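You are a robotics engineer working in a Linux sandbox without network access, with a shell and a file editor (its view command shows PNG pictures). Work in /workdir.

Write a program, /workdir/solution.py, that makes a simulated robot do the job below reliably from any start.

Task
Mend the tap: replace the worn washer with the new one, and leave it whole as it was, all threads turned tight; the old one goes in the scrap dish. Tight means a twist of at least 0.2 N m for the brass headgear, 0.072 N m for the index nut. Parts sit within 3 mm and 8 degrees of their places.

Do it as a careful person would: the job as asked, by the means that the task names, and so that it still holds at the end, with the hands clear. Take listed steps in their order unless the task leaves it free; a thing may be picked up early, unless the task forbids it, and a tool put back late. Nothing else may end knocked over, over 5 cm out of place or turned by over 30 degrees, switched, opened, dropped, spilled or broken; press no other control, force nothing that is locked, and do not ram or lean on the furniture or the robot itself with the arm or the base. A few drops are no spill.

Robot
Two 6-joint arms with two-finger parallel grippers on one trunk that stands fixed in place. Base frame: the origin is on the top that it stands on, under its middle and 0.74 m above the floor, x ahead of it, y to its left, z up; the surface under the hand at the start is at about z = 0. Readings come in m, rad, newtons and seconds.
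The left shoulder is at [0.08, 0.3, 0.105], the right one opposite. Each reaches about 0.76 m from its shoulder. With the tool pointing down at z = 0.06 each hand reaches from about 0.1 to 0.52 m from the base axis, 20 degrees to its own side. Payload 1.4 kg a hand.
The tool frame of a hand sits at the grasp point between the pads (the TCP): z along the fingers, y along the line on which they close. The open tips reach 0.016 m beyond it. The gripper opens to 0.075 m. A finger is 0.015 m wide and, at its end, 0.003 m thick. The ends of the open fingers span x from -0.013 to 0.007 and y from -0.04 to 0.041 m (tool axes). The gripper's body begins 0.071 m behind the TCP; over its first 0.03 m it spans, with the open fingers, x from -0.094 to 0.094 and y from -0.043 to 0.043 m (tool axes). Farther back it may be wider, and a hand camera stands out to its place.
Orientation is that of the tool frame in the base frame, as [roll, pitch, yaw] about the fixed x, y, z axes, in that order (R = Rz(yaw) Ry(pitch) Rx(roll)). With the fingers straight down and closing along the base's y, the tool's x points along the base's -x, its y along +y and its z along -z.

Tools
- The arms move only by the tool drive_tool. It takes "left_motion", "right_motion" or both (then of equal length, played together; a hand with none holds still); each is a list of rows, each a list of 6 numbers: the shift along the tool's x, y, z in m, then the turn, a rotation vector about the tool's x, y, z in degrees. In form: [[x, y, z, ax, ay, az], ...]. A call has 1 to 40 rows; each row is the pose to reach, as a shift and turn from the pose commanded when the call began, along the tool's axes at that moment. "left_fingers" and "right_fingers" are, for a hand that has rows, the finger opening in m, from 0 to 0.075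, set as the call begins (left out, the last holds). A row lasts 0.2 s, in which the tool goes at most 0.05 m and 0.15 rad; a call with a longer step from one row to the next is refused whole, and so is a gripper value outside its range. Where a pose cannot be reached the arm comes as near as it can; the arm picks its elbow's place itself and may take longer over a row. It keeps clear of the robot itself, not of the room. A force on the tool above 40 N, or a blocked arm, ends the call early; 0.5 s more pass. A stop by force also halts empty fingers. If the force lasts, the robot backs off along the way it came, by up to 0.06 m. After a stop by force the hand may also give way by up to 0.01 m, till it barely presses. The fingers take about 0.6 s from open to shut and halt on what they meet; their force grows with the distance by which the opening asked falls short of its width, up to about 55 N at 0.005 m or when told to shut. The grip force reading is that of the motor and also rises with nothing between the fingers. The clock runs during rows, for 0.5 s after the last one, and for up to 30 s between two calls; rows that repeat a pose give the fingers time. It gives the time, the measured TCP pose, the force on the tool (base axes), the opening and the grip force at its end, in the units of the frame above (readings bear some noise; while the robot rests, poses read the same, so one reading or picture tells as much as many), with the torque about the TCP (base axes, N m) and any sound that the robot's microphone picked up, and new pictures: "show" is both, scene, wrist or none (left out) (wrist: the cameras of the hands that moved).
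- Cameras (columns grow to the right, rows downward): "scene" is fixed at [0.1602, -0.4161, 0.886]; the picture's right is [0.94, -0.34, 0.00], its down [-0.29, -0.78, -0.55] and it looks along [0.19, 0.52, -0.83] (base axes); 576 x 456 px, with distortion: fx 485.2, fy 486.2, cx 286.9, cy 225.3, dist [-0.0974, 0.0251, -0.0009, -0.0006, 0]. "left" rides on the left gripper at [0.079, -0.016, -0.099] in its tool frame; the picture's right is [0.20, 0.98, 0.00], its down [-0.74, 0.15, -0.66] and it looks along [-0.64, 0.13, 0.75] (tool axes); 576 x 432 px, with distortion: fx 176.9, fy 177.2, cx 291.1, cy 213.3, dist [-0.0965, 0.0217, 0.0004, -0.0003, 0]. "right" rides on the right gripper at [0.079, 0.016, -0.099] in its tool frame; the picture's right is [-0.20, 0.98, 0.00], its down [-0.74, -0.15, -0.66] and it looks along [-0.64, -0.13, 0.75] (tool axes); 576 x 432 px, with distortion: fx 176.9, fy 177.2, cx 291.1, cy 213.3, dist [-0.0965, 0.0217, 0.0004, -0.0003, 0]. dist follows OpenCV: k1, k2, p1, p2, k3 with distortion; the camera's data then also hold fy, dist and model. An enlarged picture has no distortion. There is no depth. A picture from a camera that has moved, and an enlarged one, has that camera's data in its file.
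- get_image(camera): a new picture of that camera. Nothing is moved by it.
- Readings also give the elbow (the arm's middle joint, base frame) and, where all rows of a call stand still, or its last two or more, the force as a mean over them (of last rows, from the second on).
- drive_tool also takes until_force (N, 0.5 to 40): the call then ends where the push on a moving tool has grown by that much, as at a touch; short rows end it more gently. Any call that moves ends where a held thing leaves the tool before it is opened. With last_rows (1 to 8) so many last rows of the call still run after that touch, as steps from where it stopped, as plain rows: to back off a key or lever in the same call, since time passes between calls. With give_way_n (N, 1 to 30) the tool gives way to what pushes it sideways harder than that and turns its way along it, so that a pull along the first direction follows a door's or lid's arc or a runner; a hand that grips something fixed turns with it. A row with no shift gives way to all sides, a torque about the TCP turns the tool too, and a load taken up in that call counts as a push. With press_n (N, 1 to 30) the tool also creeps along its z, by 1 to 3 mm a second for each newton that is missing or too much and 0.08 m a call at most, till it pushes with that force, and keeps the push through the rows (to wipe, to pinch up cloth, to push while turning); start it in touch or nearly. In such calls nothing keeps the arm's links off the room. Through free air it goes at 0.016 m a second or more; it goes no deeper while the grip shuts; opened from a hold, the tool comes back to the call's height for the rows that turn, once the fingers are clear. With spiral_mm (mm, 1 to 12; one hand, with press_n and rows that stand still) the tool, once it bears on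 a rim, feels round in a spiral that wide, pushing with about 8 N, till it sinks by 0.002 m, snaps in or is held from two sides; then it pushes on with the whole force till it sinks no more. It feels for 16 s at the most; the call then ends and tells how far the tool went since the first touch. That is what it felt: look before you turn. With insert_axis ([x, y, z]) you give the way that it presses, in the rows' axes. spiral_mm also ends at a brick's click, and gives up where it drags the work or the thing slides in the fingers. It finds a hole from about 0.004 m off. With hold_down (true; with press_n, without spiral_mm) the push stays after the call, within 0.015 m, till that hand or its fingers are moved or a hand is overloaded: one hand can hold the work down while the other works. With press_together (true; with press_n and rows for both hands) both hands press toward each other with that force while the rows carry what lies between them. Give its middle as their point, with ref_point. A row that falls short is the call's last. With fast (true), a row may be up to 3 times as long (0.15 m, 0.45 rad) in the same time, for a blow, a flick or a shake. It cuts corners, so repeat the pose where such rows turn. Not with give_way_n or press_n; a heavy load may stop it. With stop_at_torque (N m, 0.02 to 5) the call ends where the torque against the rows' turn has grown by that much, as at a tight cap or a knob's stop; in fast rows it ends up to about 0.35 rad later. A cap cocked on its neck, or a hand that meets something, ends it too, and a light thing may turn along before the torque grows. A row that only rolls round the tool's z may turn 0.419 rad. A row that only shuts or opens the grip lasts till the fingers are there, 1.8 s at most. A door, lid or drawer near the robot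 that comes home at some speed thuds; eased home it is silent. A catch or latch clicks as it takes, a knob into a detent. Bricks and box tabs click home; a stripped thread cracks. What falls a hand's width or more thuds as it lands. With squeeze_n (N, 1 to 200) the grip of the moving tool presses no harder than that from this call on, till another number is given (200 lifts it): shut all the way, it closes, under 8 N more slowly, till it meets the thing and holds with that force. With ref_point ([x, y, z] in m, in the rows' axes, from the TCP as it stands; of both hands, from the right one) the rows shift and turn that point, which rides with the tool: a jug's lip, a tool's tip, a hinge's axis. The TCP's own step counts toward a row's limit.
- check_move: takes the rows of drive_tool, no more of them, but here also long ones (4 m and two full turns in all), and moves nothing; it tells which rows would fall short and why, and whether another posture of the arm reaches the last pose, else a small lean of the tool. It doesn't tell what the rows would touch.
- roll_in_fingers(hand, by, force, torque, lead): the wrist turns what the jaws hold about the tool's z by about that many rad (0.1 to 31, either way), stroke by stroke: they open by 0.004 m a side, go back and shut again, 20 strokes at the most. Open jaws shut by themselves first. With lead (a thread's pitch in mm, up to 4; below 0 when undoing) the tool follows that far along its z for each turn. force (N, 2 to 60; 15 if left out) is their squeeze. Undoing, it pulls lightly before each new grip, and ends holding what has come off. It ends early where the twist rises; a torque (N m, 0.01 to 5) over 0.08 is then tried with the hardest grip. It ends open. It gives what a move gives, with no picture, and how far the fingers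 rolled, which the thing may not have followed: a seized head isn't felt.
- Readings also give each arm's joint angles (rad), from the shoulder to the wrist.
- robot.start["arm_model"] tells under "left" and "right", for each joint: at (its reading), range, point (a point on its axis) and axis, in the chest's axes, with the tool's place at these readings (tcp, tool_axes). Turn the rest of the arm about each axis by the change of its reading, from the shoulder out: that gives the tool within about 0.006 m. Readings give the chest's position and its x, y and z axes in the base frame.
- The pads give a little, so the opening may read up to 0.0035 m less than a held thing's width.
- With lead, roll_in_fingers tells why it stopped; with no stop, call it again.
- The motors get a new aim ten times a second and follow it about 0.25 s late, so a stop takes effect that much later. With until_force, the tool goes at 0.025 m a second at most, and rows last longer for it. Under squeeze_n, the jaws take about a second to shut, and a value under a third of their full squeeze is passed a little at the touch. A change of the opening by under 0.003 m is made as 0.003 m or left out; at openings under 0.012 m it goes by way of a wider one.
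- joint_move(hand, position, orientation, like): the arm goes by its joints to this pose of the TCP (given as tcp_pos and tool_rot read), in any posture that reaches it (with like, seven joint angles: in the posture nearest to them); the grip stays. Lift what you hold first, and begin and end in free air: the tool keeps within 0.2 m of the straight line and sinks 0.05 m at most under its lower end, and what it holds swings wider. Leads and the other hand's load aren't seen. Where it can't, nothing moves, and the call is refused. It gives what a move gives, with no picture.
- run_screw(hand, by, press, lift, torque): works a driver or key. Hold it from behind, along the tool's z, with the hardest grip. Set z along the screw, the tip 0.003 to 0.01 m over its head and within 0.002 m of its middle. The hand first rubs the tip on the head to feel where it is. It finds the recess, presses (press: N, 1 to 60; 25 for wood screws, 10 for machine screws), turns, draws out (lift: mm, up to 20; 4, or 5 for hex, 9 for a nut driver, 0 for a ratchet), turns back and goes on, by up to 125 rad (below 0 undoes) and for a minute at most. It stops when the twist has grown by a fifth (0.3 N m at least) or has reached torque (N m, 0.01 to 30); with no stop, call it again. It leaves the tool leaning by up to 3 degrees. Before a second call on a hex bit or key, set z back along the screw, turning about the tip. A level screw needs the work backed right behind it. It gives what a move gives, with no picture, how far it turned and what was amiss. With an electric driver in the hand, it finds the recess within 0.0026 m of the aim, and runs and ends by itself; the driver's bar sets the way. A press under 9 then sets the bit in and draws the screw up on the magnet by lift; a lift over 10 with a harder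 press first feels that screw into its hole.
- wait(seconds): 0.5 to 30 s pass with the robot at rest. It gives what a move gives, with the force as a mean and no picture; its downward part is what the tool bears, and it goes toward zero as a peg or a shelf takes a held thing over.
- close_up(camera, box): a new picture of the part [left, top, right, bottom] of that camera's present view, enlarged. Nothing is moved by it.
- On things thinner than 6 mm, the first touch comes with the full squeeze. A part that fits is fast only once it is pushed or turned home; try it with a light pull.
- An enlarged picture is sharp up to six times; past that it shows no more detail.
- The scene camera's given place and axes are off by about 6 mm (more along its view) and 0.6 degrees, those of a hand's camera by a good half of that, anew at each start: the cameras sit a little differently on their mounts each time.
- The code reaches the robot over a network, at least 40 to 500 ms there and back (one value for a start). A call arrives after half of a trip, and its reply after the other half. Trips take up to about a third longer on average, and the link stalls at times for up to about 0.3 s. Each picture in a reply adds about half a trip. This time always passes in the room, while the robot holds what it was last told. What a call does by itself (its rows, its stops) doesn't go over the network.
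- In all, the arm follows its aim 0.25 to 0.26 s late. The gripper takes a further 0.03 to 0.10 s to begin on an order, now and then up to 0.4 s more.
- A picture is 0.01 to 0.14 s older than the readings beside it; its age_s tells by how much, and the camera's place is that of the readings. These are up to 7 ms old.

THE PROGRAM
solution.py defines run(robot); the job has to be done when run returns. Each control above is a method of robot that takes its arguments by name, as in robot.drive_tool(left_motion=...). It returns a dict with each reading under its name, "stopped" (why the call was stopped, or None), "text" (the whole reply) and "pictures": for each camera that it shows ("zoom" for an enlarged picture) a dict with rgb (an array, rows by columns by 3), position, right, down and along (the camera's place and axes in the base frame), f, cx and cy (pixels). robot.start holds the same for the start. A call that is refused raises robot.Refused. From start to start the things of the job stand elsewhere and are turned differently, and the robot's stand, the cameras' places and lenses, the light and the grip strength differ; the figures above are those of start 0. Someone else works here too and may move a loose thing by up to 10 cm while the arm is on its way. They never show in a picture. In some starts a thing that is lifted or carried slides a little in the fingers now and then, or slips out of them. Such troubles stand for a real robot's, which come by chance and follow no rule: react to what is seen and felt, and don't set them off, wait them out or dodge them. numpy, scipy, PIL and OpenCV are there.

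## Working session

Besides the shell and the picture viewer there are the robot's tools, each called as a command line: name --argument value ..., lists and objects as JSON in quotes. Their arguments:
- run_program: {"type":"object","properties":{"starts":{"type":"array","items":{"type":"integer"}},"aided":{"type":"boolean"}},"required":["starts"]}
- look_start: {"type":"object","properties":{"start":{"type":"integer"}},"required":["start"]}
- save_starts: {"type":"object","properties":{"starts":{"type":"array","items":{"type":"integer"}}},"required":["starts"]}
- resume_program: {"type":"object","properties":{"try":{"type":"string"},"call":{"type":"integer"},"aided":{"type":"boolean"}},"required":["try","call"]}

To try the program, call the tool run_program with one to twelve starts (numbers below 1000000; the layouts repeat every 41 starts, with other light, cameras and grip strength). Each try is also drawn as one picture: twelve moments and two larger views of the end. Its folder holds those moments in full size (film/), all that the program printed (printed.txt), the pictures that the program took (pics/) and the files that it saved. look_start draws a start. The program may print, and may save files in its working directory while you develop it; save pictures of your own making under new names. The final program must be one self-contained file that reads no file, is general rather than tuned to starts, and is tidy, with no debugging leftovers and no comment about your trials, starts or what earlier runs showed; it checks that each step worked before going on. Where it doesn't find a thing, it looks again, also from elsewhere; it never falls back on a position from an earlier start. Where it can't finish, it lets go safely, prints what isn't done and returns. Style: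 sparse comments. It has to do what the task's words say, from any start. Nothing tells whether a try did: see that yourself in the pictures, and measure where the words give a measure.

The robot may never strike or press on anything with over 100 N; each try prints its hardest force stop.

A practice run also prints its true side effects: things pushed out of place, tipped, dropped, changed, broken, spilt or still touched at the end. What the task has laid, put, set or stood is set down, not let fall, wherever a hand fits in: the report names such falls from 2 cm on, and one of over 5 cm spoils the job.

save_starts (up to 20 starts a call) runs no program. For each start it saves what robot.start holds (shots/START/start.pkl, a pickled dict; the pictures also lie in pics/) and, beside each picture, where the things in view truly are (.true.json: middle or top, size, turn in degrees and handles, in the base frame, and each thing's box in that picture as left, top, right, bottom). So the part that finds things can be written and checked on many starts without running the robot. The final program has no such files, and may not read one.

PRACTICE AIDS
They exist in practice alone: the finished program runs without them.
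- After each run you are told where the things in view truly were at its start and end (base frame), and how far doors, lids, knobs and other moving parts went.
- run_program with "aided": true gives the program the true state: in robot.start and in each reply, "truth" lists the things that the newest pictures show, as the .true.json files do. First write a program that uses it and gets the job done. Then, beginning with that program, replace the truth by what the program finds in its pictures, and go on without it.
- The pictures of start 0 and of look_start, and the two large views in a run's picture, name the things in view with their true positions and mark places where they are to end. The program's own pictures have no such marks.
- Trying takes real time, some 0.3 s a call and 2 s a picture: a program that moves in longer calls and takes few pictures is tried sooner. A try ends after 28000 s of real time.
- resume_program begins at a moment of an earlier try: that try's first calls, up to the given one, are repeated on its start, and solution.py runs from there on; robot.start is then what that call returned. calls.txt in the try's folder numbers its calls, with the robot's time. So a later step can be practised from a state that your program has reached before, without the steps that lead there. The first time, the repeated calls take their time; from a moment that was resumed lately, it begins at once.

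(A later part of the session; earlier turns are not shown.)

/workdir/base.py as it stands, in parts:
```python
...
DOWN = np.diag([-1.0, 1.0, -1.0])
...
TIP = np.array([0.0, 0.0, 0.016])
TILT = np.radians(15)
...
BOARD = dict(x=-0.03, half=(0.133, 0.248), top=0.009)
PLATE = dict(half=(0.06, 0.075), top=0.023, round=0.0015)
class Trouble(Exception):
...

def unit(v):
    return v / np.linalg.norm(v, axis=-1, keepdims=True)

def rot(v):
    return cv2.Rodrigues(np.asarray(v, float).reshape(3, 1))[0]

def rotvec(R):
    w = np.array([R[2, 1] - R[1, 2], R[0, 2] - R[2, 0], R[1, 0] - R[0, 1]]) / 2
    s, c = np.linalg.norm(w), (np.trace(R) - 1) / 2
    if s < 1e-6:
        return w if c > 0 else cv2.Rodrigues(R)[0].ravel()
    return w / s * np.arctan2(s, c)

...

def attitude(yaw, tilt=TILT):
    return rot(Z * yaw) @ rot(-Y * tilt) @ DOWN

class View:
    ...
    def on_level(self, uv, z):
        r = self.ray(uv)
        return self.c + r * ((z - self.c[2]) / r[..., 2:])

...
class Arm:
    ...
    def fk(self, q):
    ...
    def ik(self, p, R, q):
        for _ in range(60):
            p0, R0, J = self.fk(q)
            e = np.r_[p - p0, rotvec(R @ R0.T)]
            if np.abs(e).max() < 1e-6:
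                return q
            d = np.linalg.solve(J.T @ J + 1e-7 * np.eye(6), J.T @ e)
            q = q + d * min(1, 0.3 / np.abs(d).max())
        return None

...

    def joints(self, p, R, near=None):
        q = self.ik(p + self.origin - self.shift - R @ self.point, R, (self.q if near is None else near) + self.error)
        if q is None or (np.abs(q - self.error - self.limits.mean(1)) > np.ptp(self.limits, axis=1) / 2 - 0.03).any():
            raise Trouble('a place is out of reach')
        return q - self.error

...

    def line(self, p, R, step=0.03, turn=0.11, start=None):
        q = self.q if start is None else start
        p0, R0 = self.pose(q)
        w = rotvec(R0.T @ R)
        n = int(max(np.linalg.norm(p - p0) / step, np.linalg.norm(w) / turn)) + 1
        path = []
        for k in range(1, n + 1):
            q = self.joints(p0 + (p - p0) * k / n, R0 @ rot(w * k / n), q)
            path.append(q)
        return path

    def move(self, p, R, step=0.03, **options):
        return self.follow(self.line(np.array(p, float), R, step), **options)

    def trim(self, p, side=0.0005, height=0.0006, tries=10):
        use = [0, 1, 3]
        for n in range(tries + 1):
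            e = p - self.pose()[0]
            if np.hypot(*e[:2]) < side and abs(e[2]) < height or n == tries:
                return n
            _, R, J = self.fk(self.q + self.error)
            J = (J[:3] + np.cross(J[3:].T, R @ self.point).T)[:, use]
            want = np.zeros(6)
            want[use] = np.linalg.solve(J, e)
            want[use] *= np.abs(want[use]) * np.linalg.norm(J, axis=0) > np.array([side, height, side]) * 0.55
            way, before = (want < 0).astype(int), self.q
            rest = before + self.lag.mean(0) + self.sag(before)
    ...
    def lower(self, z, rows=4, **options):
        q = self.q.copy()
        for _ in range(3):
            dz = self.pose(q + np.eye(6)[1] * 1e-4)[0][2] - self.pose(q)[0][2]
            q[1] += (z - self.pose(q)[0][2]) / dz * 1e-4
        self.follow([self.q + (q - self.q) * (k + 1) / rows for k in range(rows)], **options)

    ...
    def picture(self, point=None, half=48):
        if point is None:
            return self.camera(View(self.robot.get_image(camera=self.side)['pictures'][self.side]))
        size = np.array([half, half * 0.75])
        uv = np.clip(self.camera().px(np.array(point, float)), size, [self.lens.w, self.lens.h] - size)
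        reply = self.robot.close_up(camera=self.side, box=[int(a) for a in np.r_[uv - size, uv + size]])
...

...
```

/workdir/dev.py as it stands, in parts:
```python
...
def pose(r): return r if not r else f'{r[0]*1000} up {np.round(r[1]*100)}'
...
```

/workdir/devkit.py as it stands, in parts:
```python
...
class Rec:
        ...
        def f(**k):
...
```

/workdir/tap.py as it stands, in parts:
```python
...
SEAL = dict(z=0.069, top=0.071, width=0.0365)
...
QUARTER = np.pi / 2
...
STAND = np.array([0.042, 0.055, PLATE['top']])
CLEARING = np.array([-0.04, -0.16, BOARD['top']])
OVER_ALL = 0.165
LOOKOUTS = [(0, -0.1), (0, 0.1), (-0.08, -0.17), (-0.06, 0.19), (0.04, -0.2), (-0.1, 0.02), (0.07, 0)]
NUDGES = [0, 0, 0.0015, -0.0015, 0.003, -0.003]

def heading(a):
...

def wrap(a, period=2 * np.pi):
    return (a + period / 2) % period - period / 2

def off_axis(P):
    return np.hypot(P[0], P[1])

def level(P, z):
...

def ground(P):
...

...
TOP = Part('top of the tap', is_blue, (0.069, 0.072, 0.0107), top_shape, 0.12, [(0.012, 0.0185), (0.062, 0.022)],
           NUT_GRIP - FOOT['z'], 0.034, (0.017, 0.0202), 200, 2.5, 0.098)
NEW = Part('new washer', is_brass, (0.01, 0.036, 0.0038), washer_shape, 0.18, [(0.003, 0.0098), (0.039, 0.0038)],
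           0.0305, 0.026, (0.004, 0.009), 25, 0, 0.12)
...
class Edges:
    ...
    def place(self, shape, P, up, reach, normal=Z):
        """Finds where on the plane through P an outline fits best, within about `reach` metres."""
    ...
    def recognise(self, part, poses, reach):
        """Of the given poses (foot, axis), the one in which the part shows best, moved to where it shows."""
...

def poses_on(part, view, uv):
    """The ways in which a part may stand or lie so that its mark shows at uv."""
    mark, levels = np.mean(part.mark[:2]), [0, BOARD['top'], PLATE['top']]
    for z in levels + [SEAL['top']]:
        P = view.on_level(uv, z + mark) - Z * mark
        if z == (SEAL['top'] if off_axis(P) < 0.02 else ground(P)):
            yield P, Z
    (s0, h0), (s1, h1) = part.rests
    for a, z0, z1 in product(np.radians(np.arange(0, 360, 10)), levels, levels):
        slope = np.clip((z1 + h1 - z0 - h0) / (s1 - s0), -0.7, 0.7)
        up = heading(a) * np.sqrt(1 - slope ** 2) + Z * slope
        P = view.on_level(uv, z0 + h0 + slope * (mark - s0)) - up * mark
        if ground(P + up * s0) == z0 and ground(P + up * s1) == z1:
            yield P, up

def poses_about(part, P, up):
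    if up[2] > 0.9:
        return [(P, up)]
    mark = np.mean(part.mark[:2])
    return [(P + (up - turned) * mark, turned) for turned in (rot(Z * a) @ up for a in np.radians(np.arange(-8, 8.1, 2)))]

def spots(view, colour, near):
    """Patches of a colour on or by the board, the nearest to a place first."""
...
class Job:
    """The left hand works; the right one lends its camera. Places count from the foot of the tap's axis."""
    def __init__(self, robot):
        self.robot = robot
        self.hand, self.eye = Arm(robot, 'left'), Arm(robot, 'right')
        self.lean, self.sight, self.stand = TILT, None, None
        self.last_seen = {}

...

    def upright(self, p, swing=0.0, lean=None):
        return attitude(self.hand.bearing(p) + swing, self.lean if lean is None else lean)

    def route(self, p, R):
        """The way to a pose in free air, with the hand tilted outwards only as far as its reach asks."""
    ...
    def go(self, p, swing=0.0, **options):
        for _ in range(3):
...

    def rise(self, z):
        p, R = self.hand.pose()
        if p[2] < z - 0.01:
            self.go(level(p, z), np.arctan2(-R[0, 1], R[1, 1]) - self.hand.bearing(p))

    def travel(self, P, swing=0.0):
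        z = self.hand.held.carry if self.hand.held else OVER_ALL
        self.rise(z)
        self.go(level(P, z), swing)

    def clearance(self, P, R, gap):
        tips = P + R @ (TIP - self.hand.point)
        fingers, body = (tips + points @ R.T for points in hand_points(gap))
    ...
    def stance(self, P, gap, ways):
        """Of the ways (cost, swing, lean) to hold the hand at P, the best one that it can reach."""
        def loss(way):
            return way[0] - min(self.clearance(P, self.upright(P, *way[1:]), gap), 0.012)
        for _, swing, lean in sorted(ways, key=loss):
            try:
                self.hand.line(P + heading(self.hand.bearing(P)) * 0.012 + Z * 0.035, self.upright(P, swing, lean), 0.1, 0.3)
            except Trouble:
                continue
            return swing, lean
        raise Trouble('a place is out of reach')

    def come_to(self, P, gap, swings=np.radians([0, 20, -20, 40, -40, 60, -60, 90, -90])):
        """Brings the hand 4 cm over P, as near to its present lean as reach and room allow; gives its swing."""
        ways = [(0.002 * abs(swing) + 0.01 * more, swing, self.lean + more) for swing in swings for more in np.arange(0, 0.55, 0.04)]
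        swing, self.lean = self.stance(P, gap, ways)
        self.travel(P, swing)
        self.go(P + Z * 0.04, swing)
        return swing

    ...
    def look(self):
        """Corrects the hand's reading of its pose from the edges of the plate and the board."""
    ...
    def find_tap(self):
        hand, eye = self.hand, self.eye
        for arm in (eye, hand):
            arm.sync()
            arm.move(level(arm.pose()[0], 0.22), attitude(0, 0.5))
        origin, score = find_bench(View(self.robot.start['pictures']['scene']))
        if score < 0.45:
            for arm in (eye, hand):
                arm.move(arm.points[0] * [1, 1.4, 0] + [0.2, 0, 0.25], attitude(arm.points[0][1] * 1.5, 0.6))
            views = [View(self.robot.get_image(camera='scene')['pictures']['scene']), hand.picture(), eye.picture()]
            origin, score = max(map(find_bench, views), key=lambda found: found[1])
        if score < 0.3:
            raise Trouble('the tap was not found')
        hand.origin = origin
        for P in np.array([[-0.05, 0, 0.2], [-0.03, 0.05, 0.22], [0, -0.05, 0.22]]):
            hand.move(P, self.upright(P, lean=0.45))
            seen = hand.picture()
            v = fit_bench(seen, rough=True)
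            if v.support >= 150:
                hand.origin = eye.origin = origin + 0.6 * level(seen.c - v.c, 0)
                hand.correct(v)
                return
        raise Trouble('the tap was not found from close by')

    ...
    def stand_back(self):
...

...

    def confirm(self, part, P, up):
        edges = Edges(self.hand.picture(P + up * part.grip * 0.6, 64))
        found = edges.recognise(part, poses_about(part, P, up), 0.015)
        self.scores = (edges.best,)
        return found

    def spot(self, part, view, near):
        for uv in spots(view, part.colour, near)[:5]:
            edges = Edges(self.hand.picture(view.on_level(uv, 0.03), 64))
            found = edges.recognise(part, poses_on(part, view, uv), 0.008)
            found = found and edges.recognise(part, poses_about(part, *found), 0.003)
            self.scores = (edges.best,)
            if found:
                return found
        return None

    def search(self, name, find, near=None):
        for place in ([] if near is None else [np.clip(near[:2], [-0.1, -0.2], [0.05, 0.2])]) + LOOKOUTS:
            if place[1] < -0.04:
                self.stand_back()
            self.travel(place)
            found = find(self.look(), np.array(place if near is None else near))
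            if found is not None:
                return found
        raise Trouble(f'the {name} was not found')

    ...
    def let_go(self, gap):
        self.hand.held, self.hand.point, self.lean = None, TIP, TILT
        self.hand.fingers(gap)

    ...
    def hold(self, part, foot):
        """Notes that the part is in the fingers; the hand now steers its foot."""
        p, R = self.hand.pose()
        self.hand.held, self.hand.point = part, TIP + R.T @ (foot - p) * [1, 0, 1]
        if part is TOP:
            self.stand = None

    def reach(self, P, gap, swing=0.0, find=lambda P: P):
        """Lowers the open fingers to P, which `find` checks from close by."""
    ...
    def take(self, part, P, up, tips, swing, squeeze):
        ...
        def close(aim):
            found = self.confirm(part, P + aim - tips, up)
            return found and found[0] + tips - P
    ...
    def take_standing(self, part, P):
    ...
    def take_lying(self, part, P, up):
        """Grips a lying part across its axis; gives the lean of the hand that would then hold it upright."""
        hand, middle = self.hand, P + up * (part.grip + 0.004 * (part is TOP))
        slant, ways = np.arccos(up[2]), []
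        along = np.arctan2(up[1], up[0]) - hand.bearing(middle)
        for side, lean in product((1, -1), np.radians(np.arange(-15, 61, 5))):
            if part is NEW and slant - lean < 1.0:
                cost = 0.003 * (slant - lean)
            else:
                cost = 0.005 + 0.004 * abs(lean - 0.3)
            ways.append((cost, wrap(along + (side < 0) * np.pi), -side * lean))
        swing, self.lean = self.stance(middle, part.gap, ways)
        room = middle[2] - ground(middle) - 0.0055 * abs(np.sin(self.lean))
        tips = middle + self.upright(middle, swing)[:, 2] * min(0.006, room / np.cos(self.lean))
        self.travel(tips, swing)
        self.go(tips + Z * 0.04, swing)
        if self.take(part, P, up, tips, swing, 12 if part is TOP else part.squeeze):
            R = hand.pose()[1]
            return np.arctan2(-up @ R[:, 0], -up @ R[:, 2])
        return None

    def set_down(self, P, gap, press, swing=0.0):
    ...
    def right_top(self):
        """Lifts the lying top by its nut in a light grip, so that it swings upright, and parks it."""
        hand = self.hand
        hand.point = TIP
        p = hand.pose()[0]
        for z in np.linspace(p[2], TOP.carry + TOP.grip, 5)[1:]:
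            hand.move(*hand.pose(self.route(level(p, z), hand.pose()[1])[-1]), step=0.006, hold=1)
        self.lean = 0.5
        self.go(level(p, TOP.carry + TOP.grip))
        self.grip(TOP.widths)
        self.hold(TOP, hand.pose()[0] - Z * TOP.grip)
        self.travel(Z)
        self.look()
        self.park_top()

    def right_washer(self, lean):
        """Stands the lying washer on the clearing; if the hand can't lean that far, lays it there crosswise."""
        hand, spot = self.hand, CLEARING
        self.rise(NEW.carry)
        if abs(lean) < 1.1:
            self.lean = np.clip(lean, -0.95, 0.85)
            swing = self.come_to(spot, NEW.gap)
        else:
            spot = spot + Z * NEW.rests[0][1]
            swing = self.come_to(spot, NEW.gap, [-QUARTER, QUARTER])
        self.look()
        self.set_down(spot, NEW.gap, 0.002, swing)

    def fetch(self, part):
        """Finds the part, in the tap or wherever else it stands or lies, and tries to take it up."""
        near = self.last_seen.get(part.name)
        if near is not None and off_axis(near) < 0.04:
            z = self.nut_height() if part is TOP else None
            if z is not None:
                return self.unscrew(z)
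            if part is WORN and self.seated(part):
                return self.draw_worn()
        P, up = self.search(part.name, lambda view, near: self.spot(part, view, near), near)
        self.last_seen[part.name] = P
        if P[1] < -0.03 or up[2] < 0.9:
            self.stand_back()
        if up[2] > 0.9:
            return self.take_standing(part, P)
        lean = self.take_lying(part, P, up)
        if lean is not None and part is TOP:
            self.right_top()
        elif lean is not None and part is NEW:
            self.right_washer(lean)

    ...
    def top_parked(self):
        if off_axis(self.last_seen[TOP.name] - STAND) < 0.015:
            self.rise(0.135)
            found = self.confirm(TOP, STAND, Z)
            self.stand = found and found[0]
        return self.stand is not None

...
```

View /workdir/pics/sheet.png

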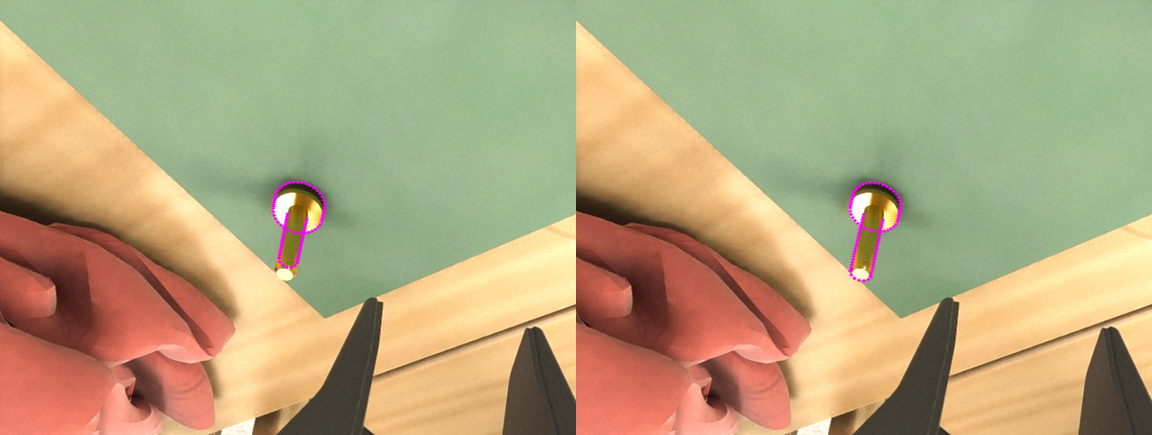

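```bash
cd /workdir && python - <<'EOF'
import re
b=open('base.py').read()
b=b.replace('''def attitude(yaw, tilt=TILT):
    return rot(Z * yaw) @ rot(-Y * tilt) @ DOWN''','''def attitude(yaw, lean, cant=0.0):
    return rot(Z * yaw) @ rot(X * cant) @ rot(-Y * lean) @ DOWN''')
open('base.py','w').write(b)
s=open('tap.py').read()
def rep(a,b):
    global s
    assert s.count(a)==1,(s.count(a),a)
    s=s.replace(a,b)
rep('''        self.lean, self.sight, self.stand = TILT, None, None
''','''        self.lean, self.cant, self.sight, self.stand = TILT, 0.0, None, None
''')
rep('''    def upright(self, p, swing=0.0, lean=None):
        return attitude(self.hand.bearing(p) + swing, self.lean if lean is None else lean)
''','''    def upright(self, p, swing=0.0):
        return attitude(self.hand.bearing(p) + swing, self.lean, self.cant)
''')
rep('''            hand.move(P, self.upright(P, lean=0.45))''','''            hand.move(P, attitude(hand.bearing(P), 0.45))''')
rep('''        self.rise(z)
        self.go(level(P, z), swing)
''','''        self.rise(z)
        if P[0] < -0.06 or P[1] < -0.03:
            self.stand_back()
        self.go(level(P, z), swing)
''')
rep('''        """Of the ways (cost, swing, lean) to hold the hand at P, the best one that it can reach."""
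        def loss(way):
            return way[0] - min(self.clearance(P, self.upright(P, *way[1:]), gap), 0.012)
        for _, swing, lean in sorted(ways, key=loss):
            try:
                self.hand.line(P + heading(self.hand.bearing(P)) * 0.012 + Z * 0.035, self.upright(P, swing, lean), 0.1, 0.3)
            except Trouble:
                continue
            return swing, lean
        raise Trouble('a place is out of reach')
''','''        """Of the ways (cost, swing, lean, cant) to hold the hand at P, takes the best that it can reach."""
        bearing = self.hand.bearing(P)

        def loss(way):
            return way[0] - min(self.clearance(P, attitude(bearing + way[1], *way[2:]), gap), 0.012)
        for _, swing, self.lean, self.cant in sorted(ways, key=loss):
            try:
                self.hand.line(P + heading(bearing) * 0.012 + Z * 0.035, self.upright(P, swing), 0.1, 0.3)
                return swing
            except Trouble:
                pass
        self.lean, self.cant = TILT, 0.0
        raise Trouble('a place is out of reach')
''')
rep('''        ways = [(0.002 * abs(swing) + 0.01 * more, swing, self.lean + more) for swing in swings for more in np.arange(0, 0.55, 0.04)]
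        swing, self.lean = self.stance(P, gap, ways)
''','''        swing = self.stance(P, gap, [(0.002 * abs(swing) + 0.01 * more, swing, self.lean + more, 0.0)
                                     for swing, more in product(swings, np.arange(0, 0.55, 0.04))])
''')
rep('''    def confirm(self, part, P, up):
        edges = Edges(self.hand.picture(P + up * part.grip * 0.6, 64))
        found = edges.recognise(part, poses_about(part, P, up), 0.015)
        self.scores = (edges.best,)
        return found

    def spot(self, part, view, near):
        for uv in spots(view, part.colour, near)[:5]:
            edges = Edges(self.hand.picture(view.on_level(uv, 0.03), 64))
            found = edges.recognise(part, poses_on(part, view, uv), 0.008)
            found = found and edges.recognise(part, poses_about(part, *found), 0.003)
            self.scores = (edges.best,)
            if found:
                return found
        return None
''','''    def confirm(self, part, *poses):
        P, up = poses[0]
        edges = Edges(self.hand.picture(P + up * part.grip * 0.6, 64))
        found = edges.recognise(part, [near for pose in poses for near in poses_about(part, *pose)], 0.015)
        self.scores = (edges.best,)
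        return found

    def spot(self, part, view, near):
        """Finds the part in a view. A lying one takes a look from another side, as a standing one can look alike."""
        for uv in spots(view, part.colour, near)[:5]:
            edges = Edges(self.hand.picture(view.on_level(uv, 0.03), 64))
            standing, lying = (edges.recognise(part, poses(part, view, uv), 0.008) for poses in (standing_poses, lying_poses))
            if lying:
                P, up = lying
                self.travel(P, -0.6 * np.sign(np.cross(heading(self.hand.bearing(P)), P - view.c)[2]))
                self.look()
                return self.confirm(part, *filter(None, [standing, lying]))
            if standing:
                return standing
        return None
''')
rep('''            if place[1] < -0.04:
                self.stand_back()
''','')
rep('''def poses_on(part, view, uv):
    """The ways in which a part may stand or lie so that its mark shows at uv."""
    mark, levels = np.mean(part.mark[:2]), [0, BOARD['top'], PLATE['top']]
    for z in levels + [SEAL['top']]:
        P = view.on_level(uv, z + mark) - Z * mark
        if z == (SEAL['top'] if off_axis(P) < 0.02 else ground(P)):
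            yield P, Z
    (s0, h0), (s1, h1) = part.rests
    for a, z0, z1 in product(np.radians(np.arange(0, 360, 10)), levels, levels):
''','''def standing_poses(part, view, uv):
    """The ways in which a part may stand so that its mark shows at uv."""
    mark = np.mean(part.mark[:2])
    for z in LEVELS + [SEAL['top']]:
        P = view.on_level(uv, z + mark) - Z * mark
        if z == (SEAL['top'] if off_axis(P) < 0.02 else ground(P)):
            yield P, Z

def lying_poses(part, view, uv):
    mark, ((s0, h0), (s1, h1)) = np.mean(part.mark[:2]), part.rests
    for a, z0, z1 in product(np.radians(np.arange(0, 360, 10)), LEVELS, LEVELS):
''')
rep('''OVER_ALL = 0.165
''','''LEVELS = [0, BOARD['top'], PLATE['top']]
OVER_ALL = 0.165
''')
rep('''        self.hand.held, self.hand.point, self.lean = None, TIP, TILT
''','''        self.hand.held, self.hand.point, self.lean, self.cant = None, TIP, TILT, 0.0
''')
rep('''        self.hand.held, self.hand.point = part, TIP + R.T @ (foot - p) * [1, 0, 1]
''','''        self.hand.held, self.hand.point, self.cant = part, TIP + R.T @ (foot - p) * [1, 0, 1], 0.0
''')
rep('''self.confirm(part, P + aim - tips, up)''','''self.confirm(part, (P + aim - tips, up))''')
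rep('''self.confirm(TOP, STAND, Z)''','''self.confirm(TOP, (STAND, Z))''')
rep('''        for side, lean in product((1, -1), np.radians(np.arange(-15, 61, 5))):
''','''        for side, lean, cant in product((1, -1), np.radians(np.arange(-40, 61, 5)), np.radians([0, 10, -10, 20, -20, 30, -30])):
''')
rep('''            ways.append((cost, wrap(along + (side < 0) * np.pi), -side * lean))
        swing, self.lean = self.stance(middle, part.gap, ways)
''','''            ways.append((cost + 0.012 * abs(cant), wrap(along + (side < 0) * np.pi), -side * lean, cant))
        swing = self.stance(middle, part.gap, ways)
''')
rep('''        if P[1] < -0.03 or up[2] < 0.9:
            self.stand_back()
        if up[2] > 0.9:
            return self.take_standing(part, P)
''','''        if up[2] > 0.9:
            return self.take_standing(part, P)
        self.stand_back()
''')
open('tap.py','w').write(s)
EOF
cat > t2.py <<'EOF'
import sys; sys.path.insert(0,'/workdir')
from devkit import *
from tap import *
import time
rob=Rec(None,'/workdir/runs/030_start17/log.pkl',quiet=True)
J=Job(rob); hand=J.hand
print(hand.limits)
class Stop(Exception): pass
def travel(P,swing=0.0): raise Stop(P,swing)
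J.travel=travel
for origin in [(0.375,0.1,0),(0.325,0.2,0)]:
  hand.origin=np.array(origin); print('origin',origin)
  for part,places in [(NEW,[(0.06,-0.22),(0,-0.12),(-0.08,-0.15),(-0.04,-0.16),(0.0,-0.055)]),(TOP,[(0.04,0.055),(0.0,0.1),(0.09,0.04),(-0.04,0.06)])]:
    for x,y in places:
        out=[]
        for a in range(0,360,45):
            P=np.array([x,y,0.]); hand.point=TIP; J.lean,J.cant=TILT,0
            hand.q=J.route(level(P,OVER_ALL),J.upright(P))[-1]
            (s0,h0),(s1,h1)=part.rests; sl=(h1-h0)/(s1-s0)
            up=heading(np.radians(a)+hand.bearing(P))*np.sqrt(1-sl*sl)+Z*sl
            mid=level(P,ground(P)+h0+sl*(part.grip-s0))
            t=time.time()
            try: J.take_lying(part,mid-up*part.grip,up)
            except Stop as e:
                tips,sw=e.args; R=J.upright(tips,sw)
                out.append(f"{np.degrees(sw):4.0f}/{np.degrees(J.lean):3.0f}/{np.degrees(J.cant):3.0f}>{np.degrees(np.arctan2(-up@R[:,0],-up@R[:,2])):4.0f} c{J.clearance(tips,R,part.gap)*1000:2.0f} {time.time()-t:.0f}s")
            except Trouble: out.append(f'   ---  {time.time()-t:.0f}s')
        print(part.name[:3],x,y,'|'.join(out))
EOF
python t2.py
```

```text
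[[-2.6  3. ]
 [-1.5  2.1]
 [ 0.   3.1]
 [-1.5  1.5]
 [ 0.   3.1]
 [-2.1  2.1]]
origin (0.375, 0.1, 0)
new 0.06 -0.22    0/ 30/  0> 130 c43 1s|  45/ 35/  0> 135 c31 1s| -90/ 15/ 20> -84 c57 1s| -45/ 35/  0> -65 c23 0s|   0/ 45/  0> -55 c 8 0s|  45/ 45/  0> -55 c 8 0s|  90/ 45/-30> -53 c12 1s| -45/ 35/  0> 135 c23 1s
new 0 -0.12    0/  5/  0> 105 c30 0s|  45/  5/  0> 105 c51 0s| -90/ 15/  0> -85 c20 0s| -45/  5/  0> -95 c16 0s|   0/ 15/  0> -85 c20 0s|  45/ 15/  0> -85 c51 0s|  90/ 15/  0> -85 c54 0s| -45/  5/  0> 105 c16 0s
new -0.08 -0.15    0/ -0/  0> 100 c64 0s|  45/ -0/  0> 100 c88 0s| -90/ 15/  0> -85 c17 0s| -45/ 15/  0> -85 c21 0s|   0/ 15/  0> -85 c57 0s|  45/ 45/  0> -55 c17 0s|  90/ 45/-10> -54 c16 0s| -45/ -0/  0> 100 c42 0s
new -0.04 -0.16    0/  5/  0> 105 c56 0s|  45/  5/  0> 105 c85 0s| -90/ 15/  0> -85 c37 0s| -45/ 15/  0> -85 c10 0s|   0/ 15/  0> -85 c43 0s|  45/ 45/  0> -55 c17 0s|  90/ 15/  0> -85 c74 0s| -45/  5/  0> 105 c32 0s
new 0.0 -0.055    0/  5/ 30> 103 c 9 0s|  45/ 20/ 20> 119 c13 0s|  90/ 25/  0> 125 c13 0s| -45/-10/ 10>-109 c 9 0s|   0/  5/ 30> -93 c 9 0s|  45/ 45/ 10> -54 c11 0s|  90/ 45/-10> -54 c16 0s| -45/-15/ 20>  84 c14 0s
top 0.04 0.055    0/ -0/-10>  86 c13 0s|  45/ -0/  0>  86 c 9 0s|  89/-15/  0>  71 c28 0s| -45/ 20/  0> -66 c12 0s|   0/ 15/-10> -71 c13 0s|  45/-10/-10> -96 c12 0s| -89/ -0/  0>  86 c 9 0s| -45/ 30/  0> 116 c12 0s
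top 0.0 0.1    0/-10/  0>  76 c12 0s|  45/-15/  0>  71 c28 0s|  89/-15/  0>  71 c55 0s| -45/ 15/  0> -71 c49 0s|   0/ 15/  0> -71 c26 0s|  45/ 15/  0> -71 c12 0s| -89/-10/  0>  76 c16 0s| -45/-10/  0>  76 c10 0s
top 0.09 0.04    0/  5/  0>  91 c14 0s|  45/  5/  0>  91 c29 0s| -91/ 15/  0> -71 c35 0s| -45/ 15/  0> -71 c21 0s|   0/  5/  0> -81 c13 0s|  45/ 15/  0> -71 c13 0s| -89/ -5/  0>  81 c13 0s| -45/  5/  0>  91 c27 0s
top -0.04 0.06    0/  5/  0>  91 c12 0s|  44/ -5/  0>  81 c 9 0s|  89/-15/  0>  71 c12 0s| -46/ 15/  0> -71 c28 0s|   0/ 15/  0> -71 c17 0s|  46/ 15/  0> -71 c 7 0s| -89/ 25/  0> 111 c12 0s| -44/ -5/  0>  81 c 7 0s
origin (0.325, 0.2, 0)
new 0.06 -0.22    0/ 10/  0> 110 c81 0s|  45/  5/  0> 105 c85 0s| -90/ 15/  0> -85 c76 0s| -45/ 15/  0> -85 c62 0s|   0/ 15/  0> -85 c74 0s|  45/ 15/  0> -85 c74 0s|  90/ 45/-10> -54 c16 0s| -45/  5/  0> 105 c78 0s
new 0 -0.12    0/-10/  0>  90 c46 0s|  45/-15/  0>  85 c51 0s|  90/-15/  0>  85 c20 0s| -45/  5/  0> -95 c16 0s|   0/ 15/  0> -85 c24 0s|  45/ 15/  0> -85 c50 0s| -90/-45/  0>  55 c38 0s| -45/-15/  0>  85 c47 0s
new -0.08 -0.15    0/-15/  0>  85 c76 0s|  45/-15/  0>  85 c76 0s|  90/-15/  0>  85 c61 0s| 135/-45/-10>  54 c14 0s|   0/ 15/  0> -85 c57 0s|-135/-60/  0>  40 c23 0s| -90/-55/  0>  45 c22 0s| -45/-15/  0>  85 c71 0s
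new -0.04 -0.16    0/-10/  0>  90 c81 0s|  45/-15/  0>  85 c76 0s|  90/-45/  0>  55 c24 0s| -45/ 15/  0> -85 c10 0s|   0/ 15/  0> -85 c51 0s|  45/ 45/  0> -55 c17 0s| -90/-45/  0>  55 c38 0s| -45/-15/  0>  85 c67 0s
new 0.0 -0.055    0/-10/ 20>  89 c 9 0s|  45/ -0/ 20>  99 c11 0s|  90/ 20/  0> 120 c13 0s| -45/-15/  0>-115 c11 0s|   0/ 10/ 30> -89 c10 0s|-135/-60/  0>  40 c12 0s| -90/-50/  0>  50 c18 0s| -45/-15/  0>  85 c11 0s
top 0.04 0.055    0/-10/-10>  76 c12 0s|  44/-15/  0>  71 c27 0s|  89/-15/  0>  71 c24 0s| 134/-30/  0>  56 c12 0s|   0/-10/-10> -96 c 9 0s|  46/ -5/  0> -91 c12 0s| -89/ 10/  0>  96 c13 0s| -44/ -5/-10>  81 c13 0s
top 0.0 0.1    0/-15/  0>  71 c21 0s|  44/-15/  0>  71 c36 0s|  89/-15/  0>  71 c60 0s| -46/ 15/  0> -71 c36 0s|   0/ 15/  0> -71 c21 0s|  46/  5/  0> -81 c13 0s| -89/-15/  0>  71 c15 0s| -44/ -5/  0>  81 c13 0s
top 0.09 0.04    0/ -5/  0>  81 c29 0s|  45/-10/  0>  76 c49 0s|  89/-15/  0>  71 c29 0s| -45/ 15/  0> -71 c21 0s|   0/  5/  0> -81 c14 0s|  45/ 10/  0> -76 c17 0s| -89/-20/  0>  66 c12 0s| -45/-10/  0>  76 c25 0s
top -0.04 0.06    0/ 15/  0> 101 c11 0s|  44/-15/  0>  71 c12 0s|  89/-15/  0>  71 c17 0s| 134/-15/  0>  71 c22 0s|   0/ 15/  0> -71 c15 0s|  46/ 10/  0> -76 c 8 0s| -89/ 15/  0> 101 c12 0s| -44/ -5/  0>  81 c 9 0s
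```

```bash
cd /workdir && python - <<'EOF'
s=open('tap.py').read()
def rep(a,b):
    global s
    assert s.count(a)==1,(s.count(a),a)
    s=s.replace(a,b)
rep('''    def come_to(self, P, gap, swings=np.radians([0, 20, -20, 40, -40, 60, -60, 90, -90])):
        """Brings the hand 4 cm over P, as near to its present lean as reach and room allow; gives its swing."""
        swing = self.stance(P, gap, [(0.002 * abs(swing) + 0.01 * more, swing, self.lean + more, 0.0)
                                     for swing, more in product(swings, np.arange(0, 0.55, 0.04))])
''','''    def come_to(self, P, gap, swings=SWINGS, cants=(0.0,)):
        """Brings the hand 4 cm over P, as near to its present lean as reach and room allow; gives its swing."""
        swing = self.stance(P, gap, [(0.002 * abs(swing) + 0.01 * more + 0.005 * abs(cant), swing, self.lean + more, cant)
                                     for swing, more, cant in product(swings, np.arange(0, 0.55, 0.04), cants)])
''')
rep('''NUDGES = [''','''SWINGS = np.radians([0, 20, -20, 40, -40, 60, -60, 90, -90])
CANTS = np.radians([0, 10, -10, 20, -20, 30, -30])
NUDGES = [''')
rep('''np.radians([0, 10, -10, 20, -20, 30, -30])):''','''CANTS):''')
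rep('''            swing = self.come_to(spot, NEW.gap, [-QUARTER, QUARTER])''','''            swing = self.come_to(spot, NEW.gap, [-np.sign(lean) * QUARTER], CANTS)''')
rep('''CLEARING = np.array([-0.04, -0.16,''','''CLEARING = np.array([-0.02, -0.15,''')
open('tap.py','w').write(s)
EOF
cat > t3.py <<'EOF'
"""kinematic dry run of the righting sequences"""
import sys; sys.path.insert(0,'/workdir')
from devkit import *
from tap import *
import time
rob=Rec(None,'/workdir/runs/030_start17/log.pkl',quiet=True)
J=Job(rob); hand=J.hand
W={}
def tool():
    p,R=hand.pose(); return p-R@hand.point,R
def follow(path,**k):
    for q in path:
        hand.q=hand.aim=q
        if 'rel' in W:
            p,R=tool(); W['P'],W['up']=p+R@W['rel'][0],R@W['rel'][1]
        c=J.clearance(*hand.pose(),0.02); W['c']=min(W['c'],c)
    return True
hand.follow=follow
def trim(p,*a,**k): follow([hand.joints(p,hand.pose()[1])])
hand.trim=trim
hand.fingers=lambda gap,**k: W.pop('rel',None)
J.look=lambda: None
J.confirm=lambda part,pose: (W['P'],W['up'])
J.gauge=lambda: None
J.find_top=lambda P:(P,0.3)
def grip(*a):
    p,R=tool(); W['rel']=(R.T@(W['P']-p),R.T@W['up']); return True
J.grip=grip
def lie(part,mid,a):
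    (s0,h0),(s1,h1)=part.rests; sl=(h1-h0)/(s1-s0)
    up=heading(a)*np.sqrt(1-sl*sl)+Z*sl
    W['P'],W['up']=level(mid,ground(mid)+h0+sl*(part.grip-s0))-up*part.grip,up
for origin in [(0.375,0.1,0),(0.325,0.1,0),(0.375,0.2,0),(0.325,0.2,0)]:
  hand.origin=np.array(origin); print('origin',origin)
  for part,places in [(NEW,[(0.06,-0.22),(-0.08,-0.15),(0.0,-0.055)]),(TOP,[(0.04,0.055),(0.09,0.04),(-0.04,0.06)])]:
    for x,y in places:
        out=[]
        for a in range(0,360,45):
            P=np.array([x,y,0.]); J.let_go(0.03); hand.q=np.array([0,0.4,1.3,1.2,1.55,0]); W['c']=1
            hand.q=J.route(level(P,OVER_ALL),J.upright(P))[-1]
            lie(part,P,np.radians(a)+hand.bearing(P)); txt=''
            try:
              for n in range(4):
                lean=J.take_lying(part,W['P'],W['up'])
                if part is TOP: J.right_top(); txt+='T'; break
                J.right_washer(lean); tilt=np.degrees(np.arccos(W['up'][2])); txt+=f"{tilt:.0f}/{(W['P'][2]-0.009)*1000:.0f} "
                if tilt<35: break
                lie(part,W['P']+W['up']*part.grip,np.arctan2(W['up'][1],W['up'][0]))
            except Trouble as e:
                tb=traceback.extract_tb(sys.exc_info()[2]); txt+='X'+'>'.join(f.name[:7] for f in tb[1:4])
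            out.append(f"{txt} c{W['c']*1000:.0f}")
        print(part.name[:3],x,y,'|'.join(out))
EOF
time python t3.py
```

```text
origin (0.375, 0.1, 0)
new 0.06 -0.22 100/8 Xtake_ly>travel>go c26|100/8 100/8 Xright_w>come_to>stance c15|99/8 100/8 Xright_w>come_to>stance c16|99/8 Xtake_ly>travel>go c23|Xright_w>come_to>stance c8|Xright_w>come_to>stance c8|Xright_w>come_to>stance c12|100/8 Xtake_ly>travel>go c15
new -0.08 -0.15 95/8 Xtake_ly>travel>go c40|91/8 Xtake_ly>travel>go c23|Xright_w>come_to>stance c17|99/8 Xright_w>come_to>stance c16|99/8 Xright_w>come_to>stance c16|Xright_w>come_to>stance c17|Xright_w>come_to>stance c16|100/8 Xtake_ly>travel>go c42
new 0.0 -0.055 98/8 2/-2  c8|99/8 2/-2  c13|Xright_w>come_to>stance c13|102/8 100/8 Xright_w>come_to>stance c9|98/8 100/8 Xright_w>come_to>stance c8|Xright_w>come_to>stance c12|Xright_w>come_to>stance c17|95/8 2/-2  c14
top 0.04 0.055 T c19|T c9|T c23|T c16|T c18|T c14|T c9|T c17
top 0.09 0.04 T c17|T c23|T c23|T c23|T c14|T c13|T c14|T c23
top -0.04 0.06 T c12|T c14|T c15|T c23|T c22|T c14|T c17|T c7
origin (0.325, 0.1, 0)
new 0.06 -0.22 100/8 2/-2  c22|100/8 2/-2  c22|99/8 100/8 Xtake_ly>travel>rise c57|99/8 Xtake_ly>travel>rise c49|18/-2  c8|18/-2  c8|19/-2  c14|100/8 2/-2  c22
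new -0.08 -0.15 100/8 2/-2  c22|99/8 100/8 2/-2  c22|Xright_w>come_to>stance c60|99/8 Xtake_ly>travel>rise c14|99/8 Xtake_ly>travel>rise c44|18/-2  c17|18/-2  c17|100/8 2/-2  c22
new 0.0 -0.055 98/8 6/-2  c8|99/8 2/-2  c13|Xright_w>come_to>stance c15|99/8 100/8 Xtake_ly>travel>rise c9|98/8 100/8 Xtake_ly>travel>rise c8|99/8 Xtake_ly>travel>go c13|18/-2  c17|100/8 2/-2  c9
top 0.04 0.055 T c20|T c15|T c23|T c16|T c19|T c11|T c9|T c15
top 0.09 0.04 T c21|T c23|T c23|T c23|T c14|T c13|T c14|T c23
top -0.04 0.06 T c10|T c20|T c15|T c23|T c23|T c15|T c11|T c10
origin (0.375, 0.2, 0)
new 0.06 -0.22 100/8 2/-2  c15|100/8 2/-2  c15|7/-2  c10|99/8 Xtake_ly>travel>go c61|99/8 Xtake_ly>travel>go c73|99/8 100/8 100/8 100/8  c73|7/-2  c13|100/8 2/-2  c15
new -0.08 -0.15 100/8 2/-2  c15|97/8 6/-2  c23|77/8 6/-2  c23|99/8 Xtake_ly>travel>go c21|7/-2  c14|7/-2  c13|6/-2  c23|100/8 2/-2  c15
new 0.0 -0.055 99/8 1/-2  c9|100/8 6/-2  c11|Xright_w>come_to>stance c14|99/8 100/8 100/8 100/8  c11|98/8 Xtake_ly>travel>go c9|2/-2  c10|7/-2  c14|100/8 6/-2  c11
top 0.04 0.055 T c22|T c19|T c22|T c17|T c19|T c12|T c13|T c18
top 0.09 0.04 T c19|T c22|T c22|T c22|T c14|T c16|T c16|T c22
top -0.04 0.06 T c16|T c16|T c20|T c22|T c17|T c13|T c15|T c9
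origin (0.325, 0.2, 0)
new 0.06 -0.22 100/8 1/-2  c24|100/8 1/-2  c24|100/8 Xtake_ly>travel>go c72|99/8 Xtake_ly>travel>go c61|99/8 Xtake_ly>travel>go c72|99/8 100/8 100/8 100/8  c72|3/-2  c16|100/8 1/-2  c24
new -0.08 -0.15 100/8 1/-2  c24|84/8 1/-2  c24|93/8 6/-2  c23|6/-2  c14|99/8 Xtake_ly>travel>go c57|0/-2  c23|0/-2  c23|100/8 1/-2  c24
new 0.0 -0.055 99/8 0/-2  c9|99/8 0/-2  c11|Xright_w>come_to>stance c12|104/8 100/8 100/8 100/8  c11|98/8 Xtake_ly>travel>go c8|0/-2  c15|1/-2  c19|100/8 1/-2  c11
top 0.04 0.055 T c18|T c22|T c22|T c17|T c16|T c12|T c13|T c18
top 0.09 0.04 T c22|T c22|T c22|T c22|T c13|T c17|T c16|T c22
top -0.04 0.06 T c14|T c17|T c19|T c22|T c18|T c13|T c15|T c9
real	1m14.932s
user	1m15.056s
sys	0m0.052s
```

```bash
cd /workdir && python - <<'EOF'
b=open('base.py').read()
def repb(a,c):
    global b
    assert b.count(a)==1,(b.count(a),a)
    b=b.replace(a,c)
repb('''def unit(v):''','''def wrap(a, period=2 * np.pi):
    return (a + period / 2) % period - period / 2

def unit(v):''')
repb('''            if np.abs(e).max() < 1e-6:
                return q
''','''            if np.abs(e).max() < 1e-6:
                return wrap(q)
''')
repb('''    def joints(self, p, R, near=None):
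        q = self.ik(p + self.origin - self.shift - R @ self.point, R, (self.q if near is None else near) + self.error)
''','''    def joints(self, p, R, near=None):
        if near is None:
            near = np.array([self.bearing(p), 0.9, 1.3, 1.1, 1.55, 0])
        q = self.ik(p + self.origin - self.shift - R @ self.point, R, near + self.error)
''')
repb('''    def line(self, p, R, step=0.03, turn=0.11, start=None):
        q = self.q if start is None else start
        p0, R0 = self.pose(q)
        w = rotvec(R0.T @ R)
        n = int(max(np.linalg.norm(p - p0) / step, np.linalg.norm(w) / turn)) + 1
        path = []
        for k in range(1, n + 1):
            q = self.joints(p0 + (p - p0) * k / n, R0 @ rot(w * k / n), q)
            path.append(q)
        return path

    def move(self, p, R, step=0.03, **options):
        return self.follow(self.line(np.array(p, float), R, step), **options)

    def trim(self, p, side=0.0005, height=0.0006, tries=10):
        use = [0, 1, 3]
        for n in range(tries + 1):
            e = p - self.pose()[0]
            if np.hypot(*e[:2]) < side and abs(e[2]) < height or n == tries:
                return n
            _, R, J = self.fk(self.q + self.error)
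            J = (J[:3] + np.cross(J[3:].T, R @ self.point).T)[:, use]
            want = np.zeros(6)
            want[use] = np.linalg.solve(J, e)
            want[use] *= np.abs(want[use]) * np.linalg.norm(J, axis=0) > np.array([side, height, side]) * 0.55
''','''    def levers(self, q):
        """How the steered point moves with each joint."""
        _, R, J = self.fk(q + self.error)
        return J[:3] + np.cross(J[3:].T, R @ self.point).T

    def line(self, p, R, step=0.03):
        """A way on which the steered point goes straight while the wrist's joints turn evenly."""
        (p0, R0), goal = self.pose(), self.joints(p, R)
        turn = max(np.linalg.norm(rotvec(R0.T @ R)), np.abs(goal - self.q)[3:].max())
        n, path = int(max(np.linalg.norm(p - p0) / step, turn / 0.11)) + 1, []
        for share in np.arange(1, n + 1) / n:
            q = self.q + (goal - self.q) * share
            for _ in range(2):
                J = self.levers(q)[:, :4]
                q[:4] += np.linalg.solve(J.T @ J + np.diag([1, 1, 1, 30]) * 1e-3, J.T @ (p0 + (p - p0) * share - self.pose(q)[0]))
            path.append(q)
        return path

    def move(self, p, R, step=0.03, **options):
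        return self.follow(self.line(np.array(p, float), R, step), **options)

    def trim(self, p, side=0.0005, height=0.0006):
        """Nudges three joints with short pulses, against their friction, till the steered point is at p."""
        use = [0, 1, 3]
        for _ in range(10):
            e = p - self.pose()[0]
            if np.hypot(*e[:2]) < side and abs(e[2]) < height:
                return
            J, want = self.levers(self.q)[:, use], np.zeros(6)
            want[use] = np.linalg.solve(J, e)
            want[use] *= np.abs(want[use]) * np.linalg.norm(J, axis=0) > np.array([side, height, side]) * 0.55
''')
repb('''        q = self.q.copy()
        for _ in range(3):
            dz = self.pose(q + np.eye(6)[1] * 1e-4)[0][2] - self.pose(q)[0][2]
            q[1] += (z - self.pose(q)[0][2]) / dz * 1e-4
''','''        q = self.q.copy()
        for _ in range(3):
            q[1] += (z - self.pose(q)[0][2]) / self.levers(q)[2, 1]
''')
open('base.py','w').write(b)
s=open('tap.py').read()
def rep(a,b):
    global s
    assert s.count(a)==1,(s.count(a),a)
    s=s.replace(a,b)
rep('''def wrap(a, period=2 * np.pi):
    return (a + period / 2) % period - period / 2

''','')
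rep('''self.hand.line(P + heading(bearing) * 0.012 + Z * 0.035, self.upright(P, swing), 0.1, 0.3)''','''for offset in (0, heading(bearing) * 0.012 + Z * 0.035):
                    self.hand.joints(P + offset, self.upright(P, swing))''')
rep('''SWINGS = np.radians([0, 20, -20, 40, -40, 60, -60, 90, -90])''','''SWINGS = np.radians(np.arange(-135, 136, 15))''')
rep('''            if part is NEW and slant - lean < 1.0:
                cost = 0.003 * (slant - lean)
            else:
                cost = 0.005 + 0.004 * abs(lean - 0.3)
''','''            if part is NEW and slant - lean < 1.15:
                cost = 0.003 * (slant - lean)
            else:
                cost = 0.01 + 0.004 * abs(lean - 0.3)
''')
rep('''        if abs(lean) < 1.1:
            self.lean = np.clip(lean, -0.95, 0.85)
''','''        if abs(lean) < 1.25:
            self.lean = np.clip(lean, -0.95, 0.85)
''')
rep('''[-np.sign(lean) * QUARTER], CANTS)''','''[-QUARTER if lean > 0 else 1.0], CANTS)''')
rep('''self.set_down(spot, NEW.gap, 0.002, swing)''','''self.set_down(spot, NEW.gap, 0.0, swing)''')
open('tap.py','w').write(s)
EOF
grep -n "\.line(\|tries\|\.joints(" base.py tap.py; time python t3.py
```

```text
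base.py:362:        (p0, R0), goal = self.pose(), self.joints(p, R)
base.py:374:        return self.follow(self.line(np.array(p, float), R, step), **options)
base.py:401:        q = self.joints(np.array(p, float), R)
tap.py:254:                return self.hand.line(p, rot(outwards * tilt) @ R)
tap.py:297:                    self.hand.joints(P + offset, self.upright(P, swing))
tap.py:315:            q = self.hand.joints(Z * (z0 + (z1 - z0) * k), self.upright(Z, a0 + (a1 - a0) * k), q)
tap.py:606:        """Finds the part, in the tap or wherever else it stands or lies, and tries to take it up."""
origin (0.375, 0.1, 0)
new 0.06 -0.22 100/10 2/-0  c16|100/10 2/-0  c16|10/0  c25|10/0  c23|5/0  c19|5/-0  c20|10/-0  c35|100/10 2/-0  c16
new -0.08 -0.15 100/10 2/-0  c16|100/10 2/-0  c16|11/0  c19|99/10 Xtake_ly>travel>rise c21|5/0  c19|0/-0  c17|11/-0  c24|100/10 2/-0  c16
new 0.0 -0.055 98/10 2/-0  c8|99/10 2/-0  c13|100/10 2/-0  c13|99/10 Xtake_ly>travel>rise c9|98/10 Xtake_ly>travel>rise c8|1/0  c12|6/-0  c17|95/10 2/-0  c14
top 0.04 0.055 T c19|T c9|T c23|T c16|T c18|T c14|T c9|T c17
top 0.09 0.04 T c17|T c23|T c23|T c23|T c14|T c13|T c14|T c23
top -0.04 0.06 T c12|T c14|T c15|T c23|T c22|T c14|T c17|T c7
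origin (0.325, 0.1, 0)
new 0.06 -0.22 100/10 2/-0  c22|100/10 2/-0  c22|11/-0  c12|10/0  c23|5/-0  c19|5/-0  c19|3/-0  c14|100/10 2/-0  c22
new -0.08 -0.15 100/10 2/-0  c22|100/10 2/-0  c22|6/0  c24|99/10 Xtake_ly>travel>rise c14|5/0  c19|0/-0  c17|1/-0  c25|100/10 2/-0  c22
new 0.0 -0.055 98/10 6/-0  c8|99/10 11/0  c12|100/10 2/-0  c15|99/10 Xtake_ly>travel>rise c9|98/10 Xtake_ly>travel>rise c8|5/0  c14|1/-0  c17|100/10 2/-0  c9
top 0.04 0.055 T c20|T c15|T c23|T c16|T c19|T c11|T c9|T c15
top 0.09 0.04 T c21|T c23|T c23|T c23|T c14|T c13|T c14|T c23
top -0.04 0.06 T c10|T c20|T c15|T c23|T c23|T c15|T c11|T c10
origin (0.375, 0.2, 0)
new 0.06 -0.22 100/10 11/0  c21|100/10 11/0  c21|5/-0  c22|10/-0  c23|5/-0  c19|5/0  c19|2/0  c16|100/10 11/0  c21
new -0.08 -0.15 100/10 11/0  c24|100/10 11/0  c24|11/-0  c19|6/-0  c18|0/0  c16|0/0  c17|0/0  c23|100/10 11/0  c24
new 0.0 -0.055 99/10 1/0  c9|100/10 6/0  c12|100/10 11/0  c14|99/10 Xtake_ly>travel>rise c11|10/-0  c6|2/-0  c10|0/0  c20|100/10 6/0  c11
top 0.04 0.055 T c22|T c19|T c22|T c17|T c19|T c12|T c13|T c18
top 0.09 0.04 T c19|T c22|T c22|T c22|T c14|T c16|T c16|T c22
top -0.04 0.06 T c16|T c16|T c20|T c22|T c17|T c13|T c15|T c9
origin (0.325, 0.2, 0)
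new 0.06 -0.22 100/10 1/-0  c25|100/10 1/-0  c25|2/0  c22|10/0  c23|5/0  c19|5/-0  c19|2/-0  c25|100/10 1/-0  c25
new -0.08 -0.15 100/10 1/-0  c25|16/0  c23|11/0  c19|11/0  c19|5/0  c19|0/0  c31|0/0  c23|16/-0  c23
new 0.0 -0.055 99/10 0/0  c9|99/10 0/0  c10|100/10 1/-0  c12|99/10 Xtake_ly>travel>rise c11|10/0  c4|0/0  c15|Xtake_ly>travel>go c1000|100/10 1/-0  c11
top 0.04 0.055 T c18|T c22|T c22|T c17|T c16|T c12|T c13|T c18
top 0.09 0.04 T c22|T c22|T c22|T c22|T c13|T c17|T c16|T c22
top -0.04 0.06 T c14|T c17|T c19|T c22|T c18|T c13|T c15|T c9
real	1m34.747s
user	1m34.123s
sys	0m0.049s
```

```bash
cd /workdir && python - <<'EOF'
b=open('base.py').read()
def repb(a,c):
    global b
    assert b.count(a)==1,(b.count(a),a)
    b=b.replace(a,c)
repb('''    def line(self, p, R, step=0.03):
        """A way on which the steered point goes straight while the wrist's joints turn evenly."""
        (p0, R0), goal = self.pose(), self.joints(p, R)
        turn = max(np.linalg.norm(rotvec(R0.T @ R)), np.abs(goal - self.q)[3:].max())
''','''    def line(self, p, R=None, step=0.03):
        """A way on which the steered point goes straight while the wrist turns evenly or, without R, stays stiff."""
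        (p0, R0), goal = self.pose(), self.q if R is None else self.joints(p, R)
        turn = max(np.linalg.norm(rotvec(R0.T @ self.pose(goal)[1])), np.abs(goal - self.q)[3:].max())
''')
repb('''            for _ in range(2):
                J = self.levers(q)[:, :4]''','''            for _ in range(3):
                J = self.levers(q)[:, :4]''')
repb('''    def move(self, p, R, step=0.03, **options):''','''    def move(self, p, R=None, step=0.03, **options):''')
open('base.py','w').write(b)
s=open('tap.py').read()
def rep(a,b):
    global s
    assert s.count(a)==1,(s.count(a),a)
    s=s.replace(a,b)
rep('''                pass
        raise Trouble('a place is out of reach')

    def go(''','''                pass
        return self.hand.line(p)

    def go(''')
rep('''            self.go(level(p, z), np.arctan2(-R[0, 1], R[1, 1]) - self.hand.bearing(p))
''','''            self.hand.follow(self.route(level(p, z), R))
''')
rep('''        for z in np.linspace(p[2], TOP.carry + TOP.grip, 5)[1:]:
            hand.move(*hand.pose(self.route(level(p, z), hand.pose()[1])[-1]), step=0.006, hold=1)
''','''        hand.move(level(p, TOP.carry + TOP.grip), step=0.006)
''')
open('tap.py','w').write(s)
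EOF
time python t3.py | cut -c1-220 | grep -c X; python t3.py | grep 'new 0.0 -0.055'
```

```text
2
new 0.0 -0.055 98/10 2/-0  c12|99/10 2/-0  c15|100/10 2/-0  c13|99/10 0/0  c9|98/10 0/0  c12|1/0  c14|6/-0  c17|95/10 2/-0  c14
new 0.0 -0.055 98/10 6/-0  c11|99/10 11/0  c12|100/10 2/-0  c15|99/10 Xtake_ly>take>reach c9|98/10 0/-0  c12|5/0  c15|1/-0  c17|100/10 2/-0  c9
new 0.0 -0.055 99/10 1/0  c12|100/10 6/0  c14|100/10 11/0  c14|99/10 0/0  c11|10/-0  c6|2/-0  c10|0/0  c20|100/10 6/0  c11
new 0.0 -0.055 99/10 0/0  c12|99/10 0/0  c13|100/10 1/-0  c12|99/10 0/0  c11|10/0  c4|0/0  c14|0/0  c20|100/10 1/-0  c11
real	1m42.608s
user	1m41.404s
sys	0m0.131s
```

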